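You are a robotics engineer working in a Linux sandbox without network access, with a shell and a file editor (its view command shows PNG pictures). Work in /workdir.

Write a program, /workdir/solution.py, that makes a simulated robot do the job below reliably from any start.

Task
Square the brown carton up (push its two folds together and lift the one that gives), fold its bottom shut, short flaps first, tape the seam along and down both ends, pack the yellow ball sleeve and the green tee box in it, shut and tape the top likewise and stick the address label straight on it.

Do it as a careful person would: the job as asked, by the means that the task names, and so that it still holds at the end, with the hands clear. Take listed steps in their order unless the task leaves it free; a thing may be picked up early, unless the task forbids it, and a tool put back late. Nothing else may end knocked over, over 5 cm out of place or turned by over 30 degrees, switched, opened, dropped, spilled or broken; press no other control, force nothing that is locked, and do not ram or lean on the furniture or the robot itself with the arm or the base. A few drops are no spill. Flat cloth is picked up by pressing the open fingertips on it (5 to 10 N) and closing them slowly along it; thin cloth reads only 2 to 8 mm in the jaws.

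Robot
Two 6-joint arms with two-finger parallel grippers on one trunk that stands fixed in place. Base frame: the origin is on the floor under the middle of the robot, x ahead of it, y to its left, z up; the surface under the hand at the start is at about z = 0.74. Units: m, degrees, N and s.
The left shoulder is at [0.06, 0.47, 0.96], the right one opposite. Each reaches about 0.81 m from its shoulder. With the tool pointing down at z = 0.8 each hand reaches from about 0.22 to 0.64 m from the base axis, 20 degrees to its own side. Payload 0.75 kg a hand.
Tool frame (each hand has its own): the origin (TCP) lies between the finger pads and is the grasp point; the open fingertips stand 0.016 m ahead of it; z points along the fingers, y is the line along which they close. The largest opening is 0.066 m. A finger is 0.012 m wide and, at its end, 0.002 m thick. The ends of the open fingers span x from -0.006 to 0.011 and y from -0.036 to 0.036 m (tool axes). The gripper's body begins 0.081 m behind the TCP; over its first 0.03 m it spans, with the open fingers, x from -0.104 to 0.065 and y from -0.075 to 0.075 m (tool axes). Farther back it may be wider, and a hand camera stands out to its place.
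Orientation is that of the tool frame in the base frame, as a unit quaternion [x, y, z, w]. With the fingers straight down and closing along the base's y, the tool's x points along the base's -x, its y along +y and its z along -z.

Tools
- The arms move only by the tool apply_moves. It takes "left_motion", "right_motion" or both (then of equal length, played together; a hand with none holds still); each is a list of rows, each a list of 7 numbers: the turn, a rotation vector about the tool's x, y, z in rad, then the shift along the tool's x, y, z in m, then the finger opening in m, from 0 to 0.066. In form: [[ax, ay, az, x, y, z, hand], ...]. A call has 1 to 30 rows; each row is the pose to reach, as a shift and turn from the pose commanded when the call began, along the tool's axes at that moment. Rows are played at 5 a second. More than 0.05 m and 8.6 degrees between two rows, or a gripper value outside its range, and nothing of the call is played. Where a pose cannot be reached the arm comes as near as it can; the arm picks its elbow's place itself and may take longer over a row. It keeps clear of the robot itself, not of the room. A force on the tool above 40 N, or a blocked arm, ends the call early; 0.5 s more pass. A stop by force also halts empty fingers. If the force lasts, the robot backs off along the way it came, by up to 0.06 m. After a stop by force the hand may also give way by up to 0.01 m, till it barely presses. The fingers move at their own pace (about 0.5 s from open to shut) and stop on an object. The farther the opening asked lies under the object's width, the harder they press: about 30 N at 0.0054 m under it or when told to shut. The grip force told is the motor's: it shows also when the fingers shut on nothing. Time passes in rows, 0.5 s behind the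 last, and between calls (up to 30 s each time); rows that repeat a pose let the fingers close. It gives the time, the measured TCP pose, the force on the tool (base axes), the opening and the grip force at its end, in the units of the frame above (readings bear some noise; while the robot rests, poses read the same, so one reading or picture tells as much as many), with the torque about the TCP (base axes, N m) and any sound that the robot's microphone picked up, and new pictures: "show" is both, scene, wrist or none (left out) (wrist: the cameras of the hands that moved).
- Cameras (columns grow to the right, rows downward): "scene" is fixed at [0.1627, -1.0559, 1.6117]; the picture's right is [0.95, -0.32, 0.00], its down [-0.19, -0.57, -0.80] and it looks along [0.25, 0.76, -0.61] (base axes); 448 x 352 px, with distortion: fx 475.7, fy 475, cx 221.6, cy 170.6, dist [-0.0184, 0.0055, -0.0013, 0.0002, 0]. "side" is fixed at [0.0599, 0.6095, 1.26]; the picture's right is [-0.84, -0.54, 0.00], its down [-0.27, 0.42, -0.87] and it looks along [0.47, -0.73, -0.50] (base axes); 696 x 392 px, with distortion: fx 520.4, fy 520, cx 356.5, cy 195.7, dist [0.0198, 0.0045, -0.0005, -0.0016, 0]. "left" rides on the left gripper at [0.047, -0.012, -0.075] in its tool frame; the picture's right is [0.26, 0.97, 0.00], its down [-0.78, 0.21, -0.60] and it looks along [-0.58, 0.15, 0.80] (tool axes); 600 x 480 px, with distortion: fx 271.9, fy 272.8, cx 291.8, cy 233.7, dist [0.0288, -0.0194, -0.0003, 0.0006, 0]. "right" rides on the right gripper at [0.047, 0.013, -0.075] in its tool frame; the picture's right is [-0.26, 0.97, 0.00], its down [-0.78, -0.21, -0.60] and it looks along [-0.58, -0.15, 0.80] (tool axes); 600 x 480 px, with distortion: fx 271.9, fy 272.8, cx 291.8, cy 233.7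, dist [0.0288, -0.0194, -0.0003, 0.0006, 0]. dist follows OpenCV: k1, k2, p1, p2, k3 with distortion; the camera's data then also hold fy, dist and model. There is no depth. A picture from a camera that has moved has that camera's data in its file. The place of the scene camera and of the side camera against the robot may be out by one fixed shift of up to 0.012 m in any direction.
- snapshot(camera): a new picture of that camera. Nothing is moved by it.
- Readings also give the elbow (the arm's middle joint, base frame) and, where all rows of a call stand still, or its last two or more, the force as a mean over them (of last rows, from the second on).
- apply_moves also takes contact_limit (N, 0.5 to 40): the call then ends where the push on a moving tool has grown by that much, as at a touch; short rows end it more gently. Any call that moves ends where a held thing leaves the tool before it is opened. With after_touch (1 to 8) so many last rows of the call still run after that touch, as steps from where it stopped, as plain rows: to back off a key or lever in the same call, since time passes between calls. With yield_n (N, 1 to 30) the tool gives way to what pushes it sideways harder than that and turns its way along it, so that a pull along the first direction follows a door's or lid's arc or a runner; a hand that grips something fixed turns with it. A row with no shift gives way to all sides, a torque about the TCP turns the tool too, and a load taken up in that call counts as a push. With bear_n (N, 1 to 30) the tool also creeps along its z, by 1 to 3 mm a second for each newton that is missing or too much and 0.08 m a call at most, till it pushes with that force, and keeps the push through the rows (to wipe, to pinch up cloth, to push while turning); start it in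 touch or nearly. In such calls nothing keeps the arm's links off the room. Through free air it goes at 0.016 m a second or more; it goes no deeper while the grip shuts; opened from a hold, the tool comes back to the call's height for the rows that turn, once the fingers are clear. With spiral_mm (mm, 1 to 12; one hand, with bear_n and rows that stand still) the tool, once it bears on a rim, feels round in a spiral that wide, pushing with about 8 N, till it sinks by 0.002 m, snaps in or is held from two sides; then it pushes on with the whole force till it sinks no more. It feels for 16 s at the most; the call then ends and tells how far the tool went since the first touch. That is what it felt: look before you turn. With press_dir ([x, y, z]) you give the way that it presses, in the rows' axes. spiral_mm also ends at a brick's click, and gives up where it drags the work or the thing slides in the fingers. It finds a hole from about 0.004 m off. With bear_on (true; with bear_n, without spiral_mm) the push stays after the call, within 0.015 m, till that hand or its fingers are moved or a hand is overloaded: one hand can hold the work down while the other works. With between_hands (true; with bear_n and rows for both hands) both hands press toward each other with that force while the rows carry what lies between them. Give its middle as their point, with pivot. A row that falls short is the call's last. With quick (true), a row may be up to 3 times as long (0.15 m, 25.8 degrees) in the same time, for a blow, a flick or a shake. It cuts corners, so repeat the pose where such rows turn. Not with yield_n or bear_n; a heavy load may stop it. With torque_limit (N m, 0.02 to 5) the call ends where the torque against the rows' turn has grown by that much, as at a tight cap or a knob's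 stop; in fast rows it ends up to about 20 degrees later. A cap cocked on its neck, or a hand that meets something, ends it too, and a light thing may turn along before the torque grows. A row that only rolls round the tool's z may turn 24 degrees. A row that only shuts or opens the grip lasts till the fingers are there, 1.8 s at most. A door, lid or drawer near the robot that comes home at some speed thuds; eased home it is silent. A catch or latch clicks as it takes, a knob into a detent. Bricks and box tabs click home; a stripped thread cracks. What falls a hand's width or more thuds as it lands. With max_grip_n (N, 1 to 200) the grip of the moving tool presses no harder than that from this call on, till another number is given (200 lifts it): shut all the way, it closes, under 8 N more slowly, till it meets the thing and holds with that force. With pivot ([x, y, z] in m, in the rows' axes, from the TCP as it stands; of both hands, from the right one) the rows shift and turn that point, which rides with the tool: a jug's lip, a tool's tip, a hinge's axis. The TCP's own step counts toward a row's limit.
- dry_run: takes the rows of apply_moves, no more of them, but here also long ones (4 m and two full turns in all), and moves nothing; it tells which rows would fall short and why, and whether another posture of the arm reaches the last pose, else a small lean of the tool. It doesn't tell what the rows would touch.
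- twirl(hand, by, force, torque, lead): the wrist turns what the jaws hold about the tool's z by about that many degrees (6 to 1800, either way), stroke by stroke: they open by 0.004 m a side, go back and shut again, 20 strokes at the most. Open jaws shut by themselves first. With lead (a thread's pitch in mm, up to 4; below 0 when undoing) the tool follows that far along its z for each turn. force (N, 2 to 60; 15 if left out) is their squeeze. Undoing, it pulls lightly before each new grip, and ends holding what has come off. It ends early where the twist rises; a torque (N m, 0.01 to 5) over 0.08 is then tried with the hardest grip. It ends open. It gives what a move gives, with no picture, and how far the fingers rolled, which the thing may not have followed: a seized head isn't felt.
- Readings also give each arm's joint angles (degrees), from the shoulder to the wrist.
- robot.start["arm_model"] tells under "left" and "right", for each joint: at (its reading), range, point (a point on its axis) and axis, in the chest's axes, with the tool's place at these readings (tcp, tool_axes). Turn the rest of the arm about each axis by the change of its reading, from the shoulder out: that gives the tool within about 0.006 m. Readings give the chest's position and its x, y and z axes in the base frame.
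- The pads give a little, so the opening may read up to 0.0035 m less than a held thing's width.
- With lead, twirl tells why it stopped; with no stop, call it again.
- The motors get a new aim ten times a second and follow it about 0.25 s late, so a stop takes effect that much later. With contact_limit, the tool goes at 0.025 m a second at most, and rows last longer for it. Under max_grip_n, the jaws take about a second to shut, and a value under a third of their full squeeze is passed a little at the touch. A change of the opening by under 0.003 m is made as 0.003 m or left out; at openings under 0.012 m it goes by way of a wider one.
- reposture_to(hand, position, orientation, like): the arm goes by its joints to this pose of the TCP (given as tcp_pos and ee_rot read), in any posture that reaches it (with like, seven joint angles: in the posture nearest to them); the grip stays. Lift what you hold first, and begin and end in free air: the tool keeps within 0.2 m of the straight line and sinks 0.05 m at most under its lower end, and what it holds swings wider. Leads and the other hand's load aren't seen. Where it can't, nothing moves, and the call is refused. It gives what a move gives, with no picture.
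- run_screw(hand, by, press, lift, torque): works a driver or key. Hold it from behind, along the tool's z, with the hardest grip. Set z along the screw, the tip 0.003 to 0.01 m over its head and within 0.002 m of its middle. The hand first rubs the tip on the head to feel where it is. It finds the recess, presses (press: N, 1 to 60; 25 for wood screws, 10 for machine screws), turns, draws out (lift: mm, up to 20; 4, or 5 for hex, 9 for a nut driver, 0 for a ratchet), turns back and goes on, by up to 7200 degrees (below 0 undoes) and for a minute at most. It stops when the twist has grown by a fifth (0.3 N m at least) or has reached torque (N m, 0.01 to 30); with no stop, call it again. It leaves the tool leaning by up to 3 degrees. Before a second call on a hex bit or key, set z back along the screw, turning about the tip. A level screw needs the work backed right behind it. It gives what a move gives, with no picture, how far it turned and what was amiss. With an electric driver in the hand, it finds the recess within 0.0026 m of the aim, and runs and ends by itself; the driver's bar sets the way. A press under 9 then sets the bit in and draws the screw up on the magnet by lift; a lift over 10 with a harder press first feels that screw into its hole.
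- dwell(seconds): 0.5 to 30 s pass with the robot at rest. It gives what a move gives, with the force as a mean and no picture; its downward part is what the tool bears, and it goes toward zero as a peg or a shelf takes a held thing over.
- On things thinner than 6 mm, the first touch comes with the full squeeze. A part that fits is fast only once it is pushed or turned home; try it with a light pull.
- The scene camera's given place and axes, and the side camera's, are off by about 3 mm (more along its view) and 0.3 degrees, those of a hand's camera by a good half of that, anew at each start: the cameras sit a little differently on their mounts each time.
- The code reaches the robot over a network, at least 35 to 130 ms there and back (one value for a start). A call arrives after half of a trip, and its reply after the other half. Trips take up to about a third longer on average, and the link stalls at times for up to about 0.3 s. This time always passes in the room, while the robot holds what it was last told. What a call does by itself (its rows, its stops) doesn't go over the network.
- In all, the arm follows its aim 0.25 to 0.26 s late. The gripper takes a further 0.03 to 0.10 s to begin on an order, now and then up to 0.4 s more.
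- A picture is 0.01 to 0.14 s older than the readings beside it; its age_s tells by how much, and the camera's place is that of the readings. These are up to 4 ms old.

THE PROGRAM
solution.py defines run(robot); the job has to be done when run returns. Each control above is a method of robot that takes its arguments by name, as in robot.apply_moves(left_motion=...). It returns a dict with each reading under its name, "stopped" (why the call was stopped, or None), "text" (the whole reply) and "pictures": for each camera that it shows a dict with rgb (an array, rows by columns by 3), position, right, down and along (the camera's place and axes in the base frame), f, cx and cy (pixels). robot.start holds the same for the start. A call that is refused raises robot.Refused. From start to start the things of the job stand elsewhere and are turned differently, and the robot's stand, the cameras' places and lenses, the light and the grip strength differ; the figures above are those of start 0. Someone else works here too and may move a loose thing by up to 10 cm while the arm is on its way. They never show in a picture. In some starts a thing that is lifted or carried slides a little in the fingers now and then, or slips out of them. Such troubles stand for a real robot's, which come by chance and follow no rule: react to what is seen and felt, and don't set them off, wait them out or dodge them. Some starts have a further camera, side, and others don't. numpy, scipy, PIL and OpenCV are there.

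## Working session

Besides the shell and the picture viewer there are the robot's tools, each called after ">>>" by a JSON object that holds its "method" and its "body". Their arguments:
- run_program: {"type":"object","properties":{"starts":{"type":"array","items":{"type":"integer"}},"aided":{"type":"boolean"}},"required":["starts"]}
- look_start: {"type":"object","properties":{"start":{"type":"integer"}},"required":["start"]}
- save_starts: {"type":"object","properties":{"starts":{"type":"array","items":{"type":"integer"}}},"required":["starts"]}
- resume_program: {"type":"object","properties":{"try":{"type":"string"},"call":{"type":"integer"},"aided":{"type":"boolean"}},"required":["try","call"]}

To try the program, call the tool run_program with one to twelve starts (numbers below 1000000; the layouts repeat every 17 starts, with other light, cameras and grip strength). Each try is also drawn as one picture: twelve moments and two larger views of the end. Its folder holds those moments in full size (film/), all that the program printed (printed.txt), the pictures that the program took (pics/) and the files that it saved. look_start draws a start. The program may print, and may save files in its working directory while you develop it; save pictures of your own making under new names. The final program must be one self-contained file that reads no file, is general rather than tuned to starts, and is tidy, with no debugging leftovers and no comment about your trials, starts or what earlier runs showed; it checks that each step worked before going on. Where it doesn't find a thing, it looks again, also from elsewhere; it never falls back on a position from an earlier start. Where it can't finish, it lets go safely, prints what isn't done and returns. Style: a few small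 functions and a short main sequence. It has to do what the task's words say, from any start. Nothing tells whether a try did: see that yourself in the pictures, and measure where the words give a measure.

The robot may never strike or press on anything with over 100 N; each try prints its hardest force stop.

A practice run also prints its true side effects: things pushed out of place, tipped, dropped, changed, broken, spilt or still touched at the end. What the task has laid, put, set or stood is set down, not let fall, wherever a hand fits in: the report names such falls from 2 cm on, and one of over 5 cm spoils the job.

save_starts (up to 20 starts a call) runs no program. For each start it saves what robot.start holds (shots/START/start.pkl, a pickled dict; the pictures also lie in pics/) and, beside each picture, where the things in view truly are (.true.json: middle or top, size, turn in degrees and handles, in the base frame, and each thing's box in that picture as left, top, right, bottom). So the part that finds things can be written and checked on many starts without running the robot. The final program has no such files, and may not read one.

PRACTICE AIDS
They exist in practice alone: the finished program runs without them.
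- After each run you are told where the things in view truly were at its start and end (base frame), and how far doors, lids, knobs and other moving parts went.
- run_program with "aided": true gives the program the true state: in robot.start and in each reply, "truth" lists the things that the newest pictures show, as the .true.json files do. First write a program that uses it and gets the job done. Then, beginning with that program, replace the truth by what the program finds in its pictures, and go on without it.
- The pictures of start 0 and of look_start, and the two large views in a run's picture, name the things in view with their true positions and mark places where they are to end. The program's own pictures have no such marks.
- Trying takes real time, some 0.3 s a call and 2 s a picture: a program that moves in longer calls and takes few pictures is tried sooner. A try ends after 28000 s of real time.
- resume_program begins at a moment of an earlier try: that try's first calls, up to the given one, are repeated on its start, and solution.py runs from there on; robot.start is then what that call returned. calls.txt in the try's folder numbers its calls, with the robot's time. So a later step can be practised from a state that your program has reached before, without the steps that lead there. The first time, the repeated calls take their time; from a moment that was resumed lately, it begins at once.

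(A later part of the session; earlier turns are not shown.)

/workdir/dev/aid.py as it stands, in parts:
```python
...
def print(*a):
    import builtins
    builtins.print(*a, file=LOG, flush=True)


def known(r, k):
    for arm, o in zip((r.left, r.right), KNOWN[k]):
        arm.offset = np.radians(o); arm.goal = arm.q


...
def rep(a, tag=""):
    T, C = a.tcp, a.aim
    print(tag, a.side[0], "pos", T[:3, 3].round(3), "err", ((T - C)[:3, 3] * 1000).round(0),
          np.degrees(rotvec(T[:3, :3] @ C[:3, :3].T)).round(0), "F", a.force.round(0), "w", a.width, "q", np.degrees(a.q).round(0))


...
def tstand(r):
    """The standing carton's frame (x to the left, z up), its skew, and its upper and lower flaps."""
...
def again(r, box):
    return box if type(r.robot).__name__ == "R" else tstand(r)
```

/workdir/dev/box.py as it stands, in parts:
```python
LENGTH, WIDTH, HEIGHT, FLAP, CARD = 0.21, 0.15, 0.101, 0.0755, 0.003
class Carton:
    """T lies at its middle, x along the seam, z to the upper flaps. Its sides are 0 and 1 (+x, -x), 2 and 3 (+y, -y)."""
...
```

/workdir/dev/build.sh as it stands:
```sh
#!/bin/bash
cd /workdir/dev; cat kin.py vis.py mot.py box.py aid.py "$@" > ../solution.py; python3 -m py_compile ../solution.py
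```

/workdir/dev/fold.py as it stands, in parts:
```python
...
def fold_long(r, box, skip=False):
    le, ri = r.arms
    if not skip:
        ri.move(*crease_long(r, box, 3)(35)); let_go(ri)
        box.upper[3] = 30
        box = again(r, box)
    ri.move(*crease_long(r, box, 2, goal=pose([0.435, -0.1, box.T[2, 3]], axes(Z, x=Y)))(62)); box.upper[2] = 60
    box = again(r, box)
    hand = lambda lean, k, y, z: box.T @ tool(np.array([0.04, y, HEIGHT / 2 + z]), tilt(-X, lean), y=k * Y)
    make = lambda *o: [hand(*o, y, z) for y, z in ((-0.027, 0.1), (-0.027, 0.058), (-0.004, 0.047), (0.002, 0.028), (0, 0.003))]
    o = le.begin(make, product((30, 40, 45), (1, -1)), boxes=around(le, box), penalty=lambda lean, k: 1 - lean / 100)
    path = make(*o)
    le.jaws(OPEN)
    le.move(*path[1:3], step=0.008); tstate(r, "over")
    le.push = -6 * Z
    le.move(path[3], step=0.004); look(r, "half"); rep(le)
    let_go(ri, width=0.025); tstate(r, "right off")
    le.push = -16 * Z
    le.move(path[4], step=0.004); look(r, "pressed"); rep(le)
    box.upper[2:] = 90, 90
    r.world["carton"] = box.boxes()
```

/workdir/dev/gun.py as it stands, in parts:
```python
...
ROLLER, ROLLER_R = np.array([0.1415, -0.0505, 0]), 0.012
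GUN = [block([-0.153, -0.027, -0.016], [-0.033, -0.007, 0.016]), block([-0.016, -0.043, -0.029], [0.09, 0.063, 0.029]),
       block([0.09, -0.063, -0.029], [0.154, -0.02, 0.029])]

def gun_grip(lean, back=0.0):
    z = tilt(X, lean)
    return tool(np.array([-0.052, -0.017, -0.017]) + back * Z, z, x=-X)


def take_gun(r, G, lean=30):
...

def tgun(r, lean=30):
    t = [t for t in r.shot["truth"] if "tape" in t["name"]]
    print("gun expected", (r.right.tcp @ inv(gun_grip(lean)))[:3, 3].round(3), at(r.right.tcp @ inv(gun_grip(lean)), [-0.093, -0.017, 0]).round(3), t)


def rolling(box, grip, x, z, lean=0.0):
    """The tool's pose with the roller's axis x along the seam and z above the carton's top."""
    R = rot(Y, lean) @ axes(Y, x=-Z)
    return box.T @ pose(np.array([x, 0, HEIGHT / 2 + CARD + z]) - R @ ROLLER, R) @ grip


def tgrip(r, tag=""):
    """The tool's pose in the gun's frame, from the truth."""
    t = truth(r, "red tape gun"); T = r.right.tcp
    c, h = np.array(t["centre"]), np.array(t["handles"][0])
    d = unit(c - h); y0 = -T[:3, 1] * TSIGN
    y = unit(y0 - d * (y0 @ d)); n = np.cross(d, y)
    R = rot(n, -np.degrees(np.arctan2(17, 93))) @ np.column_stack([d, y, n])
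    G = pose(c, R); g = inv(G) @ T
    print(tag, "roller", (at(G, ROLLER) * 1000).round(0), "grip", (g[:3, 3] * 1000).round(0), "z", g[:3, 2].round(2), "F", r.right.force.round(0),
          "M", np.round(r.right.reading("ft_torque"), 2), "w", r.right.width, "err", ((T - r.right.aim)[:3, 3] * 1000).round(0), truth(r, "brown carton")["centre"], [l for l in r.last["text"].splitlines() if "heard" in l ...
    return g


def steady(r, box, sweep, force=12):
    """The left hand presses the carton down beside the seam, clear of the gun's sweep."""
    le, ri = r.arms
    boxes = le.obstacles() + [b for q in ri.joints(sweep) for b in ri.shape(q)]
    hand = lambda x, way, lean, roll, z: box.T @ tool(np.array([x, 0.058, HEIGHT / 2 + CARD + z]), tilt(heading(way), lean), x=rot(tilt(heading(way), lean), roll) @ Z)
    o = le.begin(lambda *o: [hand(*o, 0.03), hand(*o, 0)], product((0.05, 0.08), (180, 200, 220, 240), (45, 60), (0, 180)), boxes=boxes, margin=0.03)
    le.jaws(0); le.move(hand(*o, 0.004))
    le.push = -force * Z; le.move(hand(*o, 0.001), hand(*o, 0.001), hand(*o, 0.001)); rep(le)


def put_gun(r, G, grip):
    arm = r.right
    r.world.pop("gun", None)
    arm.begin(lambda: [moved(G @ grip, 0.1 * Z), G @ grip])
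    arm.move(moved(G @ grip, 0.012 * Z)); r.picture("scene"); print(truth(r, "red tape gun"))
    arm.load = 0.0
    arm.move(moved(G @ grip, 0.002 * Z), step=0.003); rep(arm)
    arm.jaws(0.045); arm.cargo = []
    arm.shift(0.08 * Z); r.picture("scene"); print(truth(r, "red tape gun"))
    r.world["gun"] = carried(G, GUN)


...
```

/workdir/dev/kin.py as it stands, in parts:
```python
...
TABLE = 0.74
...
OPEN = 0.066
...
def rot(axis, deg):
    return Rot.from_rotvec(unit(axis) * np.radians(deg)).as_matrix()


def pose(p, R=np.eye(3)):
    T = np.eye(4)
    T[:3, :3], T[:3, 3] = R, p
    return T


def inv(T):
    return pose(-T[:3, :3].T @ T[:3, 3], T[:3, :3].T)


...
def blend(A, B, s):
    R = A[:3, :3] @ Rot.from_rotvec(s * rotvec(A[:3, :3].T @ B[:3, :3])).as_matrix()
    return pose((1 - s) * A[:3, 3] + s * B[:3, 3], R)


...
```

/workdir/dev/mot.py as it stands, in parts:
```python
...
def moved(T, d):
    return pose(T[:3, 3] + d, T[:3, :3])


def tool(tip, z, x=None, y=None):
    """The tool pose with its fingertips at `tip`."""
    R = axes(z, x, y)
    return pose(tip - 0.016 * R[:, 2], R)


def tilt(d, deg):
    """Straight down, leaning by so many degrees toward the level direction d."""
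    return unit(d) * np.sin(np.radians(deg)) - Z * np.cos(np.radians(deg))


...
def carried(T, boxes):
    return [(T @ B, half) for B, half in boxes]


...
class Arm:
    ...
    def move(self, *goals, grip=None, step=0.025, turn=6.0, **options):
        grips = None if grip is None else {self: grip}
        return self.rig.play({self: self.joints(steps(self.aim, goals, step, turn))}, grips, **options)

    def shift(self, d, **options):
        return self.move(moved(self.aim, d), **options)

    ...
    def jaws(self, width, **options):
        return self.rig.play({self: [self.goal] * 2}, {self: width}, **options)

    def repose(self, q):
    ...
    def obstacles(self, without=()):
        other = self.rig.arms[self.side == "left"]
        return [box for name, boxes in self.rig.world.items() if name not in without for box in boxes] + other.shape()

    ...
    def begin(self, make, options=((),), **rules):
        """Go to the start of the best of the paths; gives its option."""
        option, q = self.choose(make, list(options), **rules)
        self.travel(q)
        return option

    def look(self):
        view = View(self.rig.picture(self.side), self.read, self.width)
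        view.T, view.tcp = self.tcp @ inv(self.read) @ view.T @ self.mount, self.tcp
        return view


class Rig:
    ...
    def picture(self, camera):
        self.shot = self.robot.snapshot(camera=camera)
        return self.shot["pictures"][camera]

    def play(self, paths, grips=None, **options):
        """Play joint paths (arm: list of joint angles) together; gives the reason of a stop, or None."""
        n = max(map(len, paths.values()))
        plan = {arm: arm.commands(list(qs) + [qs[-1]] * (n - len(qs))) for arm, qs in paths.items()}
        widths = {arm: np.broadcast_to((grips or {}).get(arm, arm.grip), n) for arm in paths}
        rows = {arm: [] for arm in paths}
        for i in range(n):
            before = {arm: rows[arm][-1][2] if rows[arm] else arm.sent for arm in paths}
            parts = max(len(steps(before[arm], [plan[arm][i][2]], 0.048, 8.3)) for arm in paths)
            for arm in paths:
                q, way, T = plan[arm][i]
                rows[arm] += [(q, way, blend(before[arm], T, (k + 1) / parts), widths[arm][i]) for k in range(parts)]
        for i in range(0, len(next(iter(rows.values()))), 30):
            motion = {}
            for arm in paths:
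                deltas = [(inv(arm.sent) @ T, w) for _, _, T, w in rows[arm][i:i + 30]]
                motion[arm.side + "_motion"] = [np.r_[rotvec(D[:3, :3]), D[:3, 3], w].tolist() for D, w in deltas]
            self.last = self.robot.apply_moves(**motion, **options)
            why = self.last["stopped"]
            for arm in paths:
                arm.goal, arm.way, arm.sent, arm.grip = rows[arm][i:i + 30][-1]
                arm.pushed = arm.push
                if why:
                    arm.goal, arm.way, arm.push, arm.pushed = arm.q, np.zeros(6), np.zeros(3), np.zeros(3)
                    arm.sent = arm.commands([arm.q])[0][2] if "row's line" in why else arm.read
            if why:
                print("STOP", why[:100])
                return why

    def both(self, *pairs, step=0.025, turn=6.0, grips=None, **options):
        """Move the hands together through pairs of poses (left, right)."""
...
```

View /workdir/v/a.png

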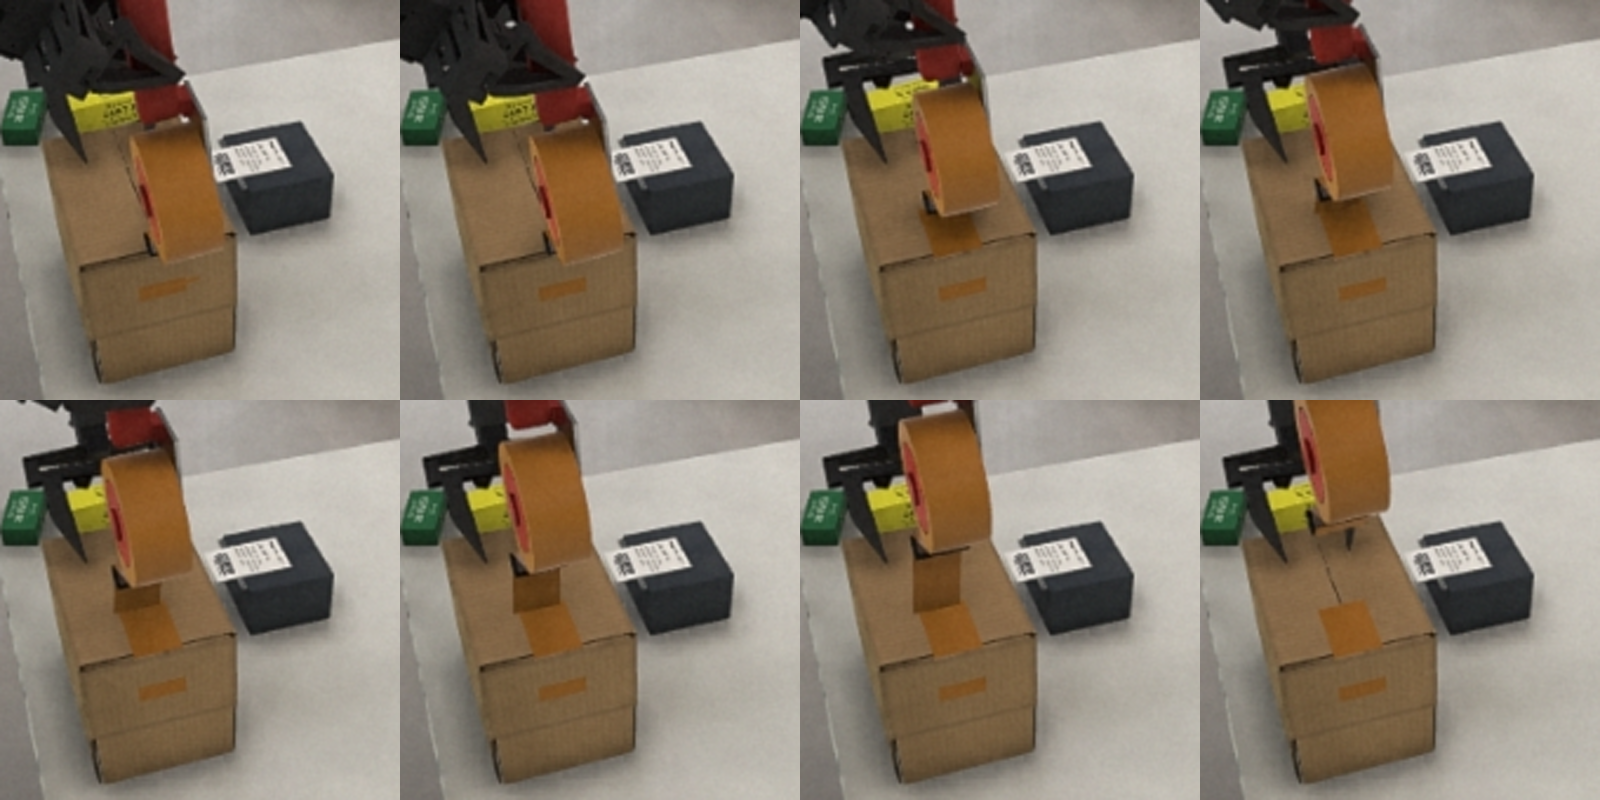

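```bash
cd /workdir
cd dev; python3 - <<'E'
s=open('mot.py').read()
s=s.replace('''            if why:
                print("STOP", why[:100])
                return why
''','''                if any(key.startswith(arm.side + " hand out of reach") for key in self.last):
                    print("SHORT", arm.side, self.last["text"][-500:])
                    arm.goal, why = arm.q, "out of reach"
                    arm.repose(arm.goal)
            if why:
                print("STOP", why[:100])
                return why

    def heard(self, sound):
        return any(sound in line for line in self.last["text"].splitlines() if line.startswith("heard"))
''')
s=s.replace('''            why = self.last["stopped"]
            for arm in paths:
''','''            why = stopped = self.last["stopped"]
            short = [key.split()[0] for key in self.last if "out of reach" in key]
            for arm in paths:
''').replace('''                if why:
                    arm.goal, arm.way, arm.push''','''                if stopped:
                    arm.goal, arm.way, arm.push''').replace('''"row's line" in why''','''"row's line" in stopped''').replace('''if any(key.startswith(arm.side + " hand out of reach") for key in self.last):''','''if arm.side in short:''')
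open('mot.py','w').write(s)
s=open('gun.py').read()
i=s.index("def gun_grip"); j=s.index("def tgun")
s=s[:i]+'''def take_gun(r, G):
    """Take the gun by the front of its handle, so that the handle's end comes to bear on the hand."""
    arm, grip = r.right, tool(np.array([-0.046, -0.017, -0.016]), tilt(X, 34), x=-X)
    r.world["gun"] = carried(G, GUN)
    r.world.pop("red tape gun", None)
    arm.begin(lambda: [moved(G @ grip, 0.07 * Z), G @ grip], margin=0.002)
    arm.jaws(0.045); arm.move(G @ grip, step=0.01)
    arm.jaws(0); rep(arm)
    arm.load, arm.cargo = 0.45, carried(inv(grip), GUN)
    del r.world["gun"]
    arm.shift(0.12 * Z, step=0.01)
    return grip


'''+s[s.index("def rolling"):]
i=s.index("def steady"); j=s.index("def put_gun")
s=s[:i]+s[j:]
s+='''

def tape_strip(r, box, grip, start=-0.045, end=0.03):
    """Roll tape up the right end wall, over its edge and along the seam to beyond the middle, and cut it."""
    arm, wall, ahead = r.right, -LENGTH / 2 - CARD - ROLLER_R, box.T[:3, 0]

    def hand(x, z, lean=0.0, press=0.0):
        T = rolling(box, grip, x, z, lean)
        return pose(T[:3, 3], rot(box.T[:3, 1], -press) @ T[:3, :3])

    def go(tag, *T, step=0.005):
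        arm.move(*T, step=step); r.picture("scene"); tgrip(r, tag)

    arm.begin(lambda: [hand(wall - 0.04, 0.02), hand(wall, start, 8), hand(wall, start, 8, 18), hand(wall, 0.012), hand(end, 0.012), hand(end, 0.11, -25)])
    r.picture("scene"); grip = tgrip(r)
    arm.move(hand(wall - 0.02, start, 8))
    arm.push = 4 * ahead
    for press in (8, 11, 14, 17, 20):
        go("press %d" % press, hand(wall, start, 8, press))
        if r.heard("rip"):
            break
    go("up", hand(wall, start, 8, press + 2), hand(wall, 0.002, 8, press + 2), step=0.003)
    arm.push = np.zeros(3)
    go("corner", *[hand(wall + 0.012 * s * s, 0.002 + 0.012 * s, 8 - 8 * s * s, (press + 2) * (1 - s)) for s in np.linspace(0.1, 1, 10)])
    grip = tgrip(r)
    arm.push = -9 * Z
    go("top", hand(wall + 0.014, 0.011), hand(wall + 0.014, 0.011))
    go("roll", hand(end, 0.011), step=0.008)
    arm.push = np.zeros(3)
    go("cut", hand(end, 0.04), hand(end, 0.11, -25), step=0.01)
    return tgrip(r)


def hold_shut(r, box):
    """The left hand presses on both long flaps."""
    arm = r.left
    hand = lambda lean, k, z: box.T @ tool(np.array([0.065, 0, HEIGHT / 2 + CARD + z]), tilt(-X, lean), y=k * Y)
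    o = arm.begin(lambda *o: [hand(*o, 0.04), hand(*o, 0.0)], product((30, 40, 45), (1, -1)), penalty=lambda lean, k: 1 - lean / 100)
    arm.jaws(OPEN); arm.move(hand(*o, 0.008))
    arm.push = -14 * Z
    arm.move(*[hand(*o, 0.003)] * 3); rep(arm)


def lift_off(arm):
    arm.push = np.zeros(3)
    arm.shift(0.015 * Z, step=0.005)
    arm.move(arm.aim @ pose(-0.04 * Z))


def on_wall(T, side, roll, lean, k, out=0.0, height=0.0):
    """The open fingertips against the middle of a wall of the carton at T."""
    R = rot(Y, roll) @ rot(X, -lean)
    tip = np.array([0, -CARD - out - 0.007 * abs(np.sin(np.radians(lean))), height])
    return Carton(T).wall(side) @ tool(tip, R @ Y, y=k * R @ X)


def carry(r, box, sides, path, leans, options, height=0.0, force=6.0):
    """Squeeze the carton between the hands and lead it along the path; `leans` scale the tools' lean on the way."""
    hands = []
    for arm, side in zip(r.arms, sides):
        hand = lambda o, i, out=0.0, side=side: on_wall(path[i], side, o[0], o[1] * leans[i], o[2], out, height)
        o = arm.begin(lambda *o: [hand(o, 0, 0.03), *[hand(o, i) for i in range(len(path))], hand(o, -1, 0.03)], options,
                      boxes=arm.obstacles(["carton"]), penalty=lambda roll, lean, k: abs(roll) / 200 + abs(lean - 40) / 100)
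        arm.jaws(OPEN)
        hands.append(lambda i, out=0.0, hand=hand, o=o: hand(o, i, out))
    r.both([hand(0, 0.004) for hand in hands], step=0.01)
    for i in [0, *range(len(path))]:
        for arm, side in zip(r.arms, sides):
            arm.push = force * Carton(path[i]).wall(side)[:3, 1]
        r.both([hand(i) for hand in hands], step=0.012, turn=4); look(r, "carry"); rep(r.left); rep(r.right)
    r.left.push = r.right.push = np.zeros(3)
    r.both([hand(-1, 0.006) for hand in hands], step=0.003)
    r.both([hand(-1, 0.03) for hand in hands], step=0.01); look(r, "let go")
    box.T = path[-1]
    r.world["carton"] = box.boxes()


def turn(r, box, station, by):
    """Turn the shut carton on the table by one stroke."""
    goal = pose([*station, box.T[2, 3]], rot(Z, by) @ box.T[:3, :3])
    path = [blend(box.T, goal, s) for s in np.linspace(0, 1, int(abs(by) / 25) + 2)]
    left = max(range(4), key=lambda side: Carton(blend(box.T, goal, 0.5)).wall(side)[:3, 1] @ -Y)
    carry(r, box, (left, left ^ 1), path, [1] * len(path), list(product((-45, -22, 0, 22, 45), (30, 45, 60), (1, -1))), height=0.012)


def flip(r, box, station):
    """Turn the carton over, about its seam."""
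    high = lambda a: pose([*station, 0.915], rot(Y, a) @ rot(Z, 90))
    turns = np.linspace(0, -180, 7)
    path = [box.T, *map(high, turns), pose([*station, TABLE + HEIGHT / 2 + CARD + 0.002], high(-180)[:3, :3])]
    carry(r, box, (0, 1), path, [1, *np.cos(np.radians(turns)), -1], list(product((0,), (30, 35), (1, -1))))
'''
open('gun.py','w').write(s)
s=open('fold.py').read()
s=s.replace("box.T @ tool(np.array([0.04, y, HEIGHT / 2 + z])","box.T @ tool(np.array([0.065, y, HEIGHT / 2 + z])").replace("pose([0.435, -0.1, box.T[2, 3]]","pose([0.435, -0.05, box.T[2, 3]]")
open('fold.py','w').write(s)
E
cat > e3.py <<'E'


def run(robot):
    r = Rig(robot); known(r, 13)
    le, ri = r.arms
    ri.repose(ri.goal); le.repose(le.goal)
    box = tstand(r)
    fold_long(r, box, True)
    G = pose([0.524, -0.626, 0.769], rot(Z, 10)); station = (0.435, -0.03)
    box = again(r, box)
    grip = tape_strip(r, box, take_gun(r, G))
    put_gun(r, G, grip); lift_off(le); r.picture("scene")
    for by in (45, 90, 45):
        box = again2(r, box)
        turn(r, box, station, by)
    box = again2(r, box)
    if box.T[1, 0] < 0: box.T = box.T @ pose(0 * Z, rot(Z, 180))
    hold_shut(r, box)
    grip = tape_strip(r, box, take_gun(r, G))
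    put_gun(r, G, grip); lift_off(le); r.picture("scene")
    box = again2(r, box)
    flip(r, box, station)
    r.picture("scene")


again2 = again
E
cat >> aid.py <<'E'


def quiet(f):
    return lambda r, *a: a[-1] if type(r.robot).__name__ == "R" else f(r, *a)
E
sed -i 's/^def tgrip(r, tag=""):/def tgrip(r, tag=""):\n    if type(r.robot).__name__ == "R": return tool(np.array([-0.046, -0.017, -0.016]), tilt(X, 37), x=-X)/' gun.py
./build.sh hack.py fold.py gun.py e3.py;  python3 mock.py ../runs/040_start13; grep choose /tmp/mock/log.txt
```

```text
MOCK ok 164 calls 271 s
choose right [90 -1] cost 0.10 room 57 [ 20.  18. 128. -73. -79.  32.]
choose left [45 -1] cost 0.62 room 12 [ 37.  31.  63.  40.  62. -65.]
choose right [] cost 0.10 room 5 [-34.  20. 117.  55.  28. -90.]
choose right [] cost 0.09 room 57 [  47.   -9.  103.  -49.   53. -114.]
choose right [] cost 0.11 room 45 [-35.  16. 118.  56.  31. -90.]
choose left [ 0 30 -1] cost 0.18 room 57 [ 27.  30. 103. -97. -51.  57.]
choose right [-45  45  -1] cost 0.35 room 65 [ 25.  14. 133. -51. -34. -25.]
choose left [22 60 -1] cost 0.40 room 65 [  31.   51.   50.   37.   70. -119.]
choose right [-45  45  -1] cost 0.39 room 49 [  71.   20.  121.   89.  -50. -101.]
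choose left [45 45 -1] cost 0.38 room 65 [  23.   52.   60. -115.  -68.   22.]
choose right [ 0 30 -1] cost 0.18 room 57 [ 56.   9. 142.  18. -31. -10.]
choose left [45 -1] cost 0.62 room 58 [ 37.  26.  82.  46.  52. -76.]
choose right [] cost 0.10 room 5 [-34.  20. 117.  55.  28. -90.]
choose right [] cost 0.09 room 55 [  49.   -6.  100.  -50.   55. -113.]
choose right [] cost 0.11 room 45 [-35.  16. 118.  56.  31. -90.]
choose left [ 0 35  1] cost 0.18 room 19 [ 26.  29. 104.  76.  49.  60.]
choose right [ 0 35 -1] cost 0.18 room 22 [  18.   26.  110. -106.  -54.   55.]
```

```bash
cd /workdir && ls && ls dev runs | head -120 && wc -l dev/*.py solution.py
```

```text
__pycache__
dev
last.sh
mont.py
pics
runs
sc.py
shots
solution.py
start0
v
dev:
aid.py
box.py
build.sh
c13.pkl
dbg.py
e1.py
e2.py
e3.py
e4.py
e5.py
fold.py
gun.py
hack.py
kin.py
mock.py
mot.py
old_back.py
old_fold.py
old_hold.py
standup.py
t0.py
t1.py
t2.py
t3.py
t4.py
t5.py
t6.py
vis.py
viz.py

runs:
002_start5
003_start5
004_start1
005_start5
006_start8
007_start12
008_start10
009_start10
010_start12
010_start13
011_start13
012_start13
013_start13
014_start13
015_start13
016_start13
017_start13
018_start13
019_start13
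020_start13
021_start13
022_start13
023_start13
024_start13
025_start13
026_start13
027_start13
028_start13
029_start13
030_start13
031_start13
032_start13
033_start13
034_start13
035_start13
036_start13
037_start13
038_start13
039_start13
040_start13
041_start13
042_start13
043_start13
044_start13
045_start13
046_start13
047_start13
048_start13
049_start13
050_start13
051_start13
   108 dev/aid.py
    30 dev/box.py
    16 dev/dbg.py
    20 dev/e1.py
    47 dev/e2.py
    26 dev/e3.py
    15 dev/e4.py
    23 dev/e5.py
   136 dev/fold.py
   158 dev/gun.py
   136 dev/hack.py
   106 dev/kin.py
    31 dev/mock.py
   312 dev/mot.py
    32 dev/old_back.py
    70 dev/old_fold.py
    38 dev/old_hold.py
    22 dev/standup.py
     6 dev/t0.py
    19 dev/t1.py
    20 dev/t2.py
    47 dev/t3.py
    32 dev/t4.py
    26 dev/t5.py
    22 dev/t6.py
   156 dev/vis.py
    23 dev/viz.py
  1168 solution.py
  2845 total
```

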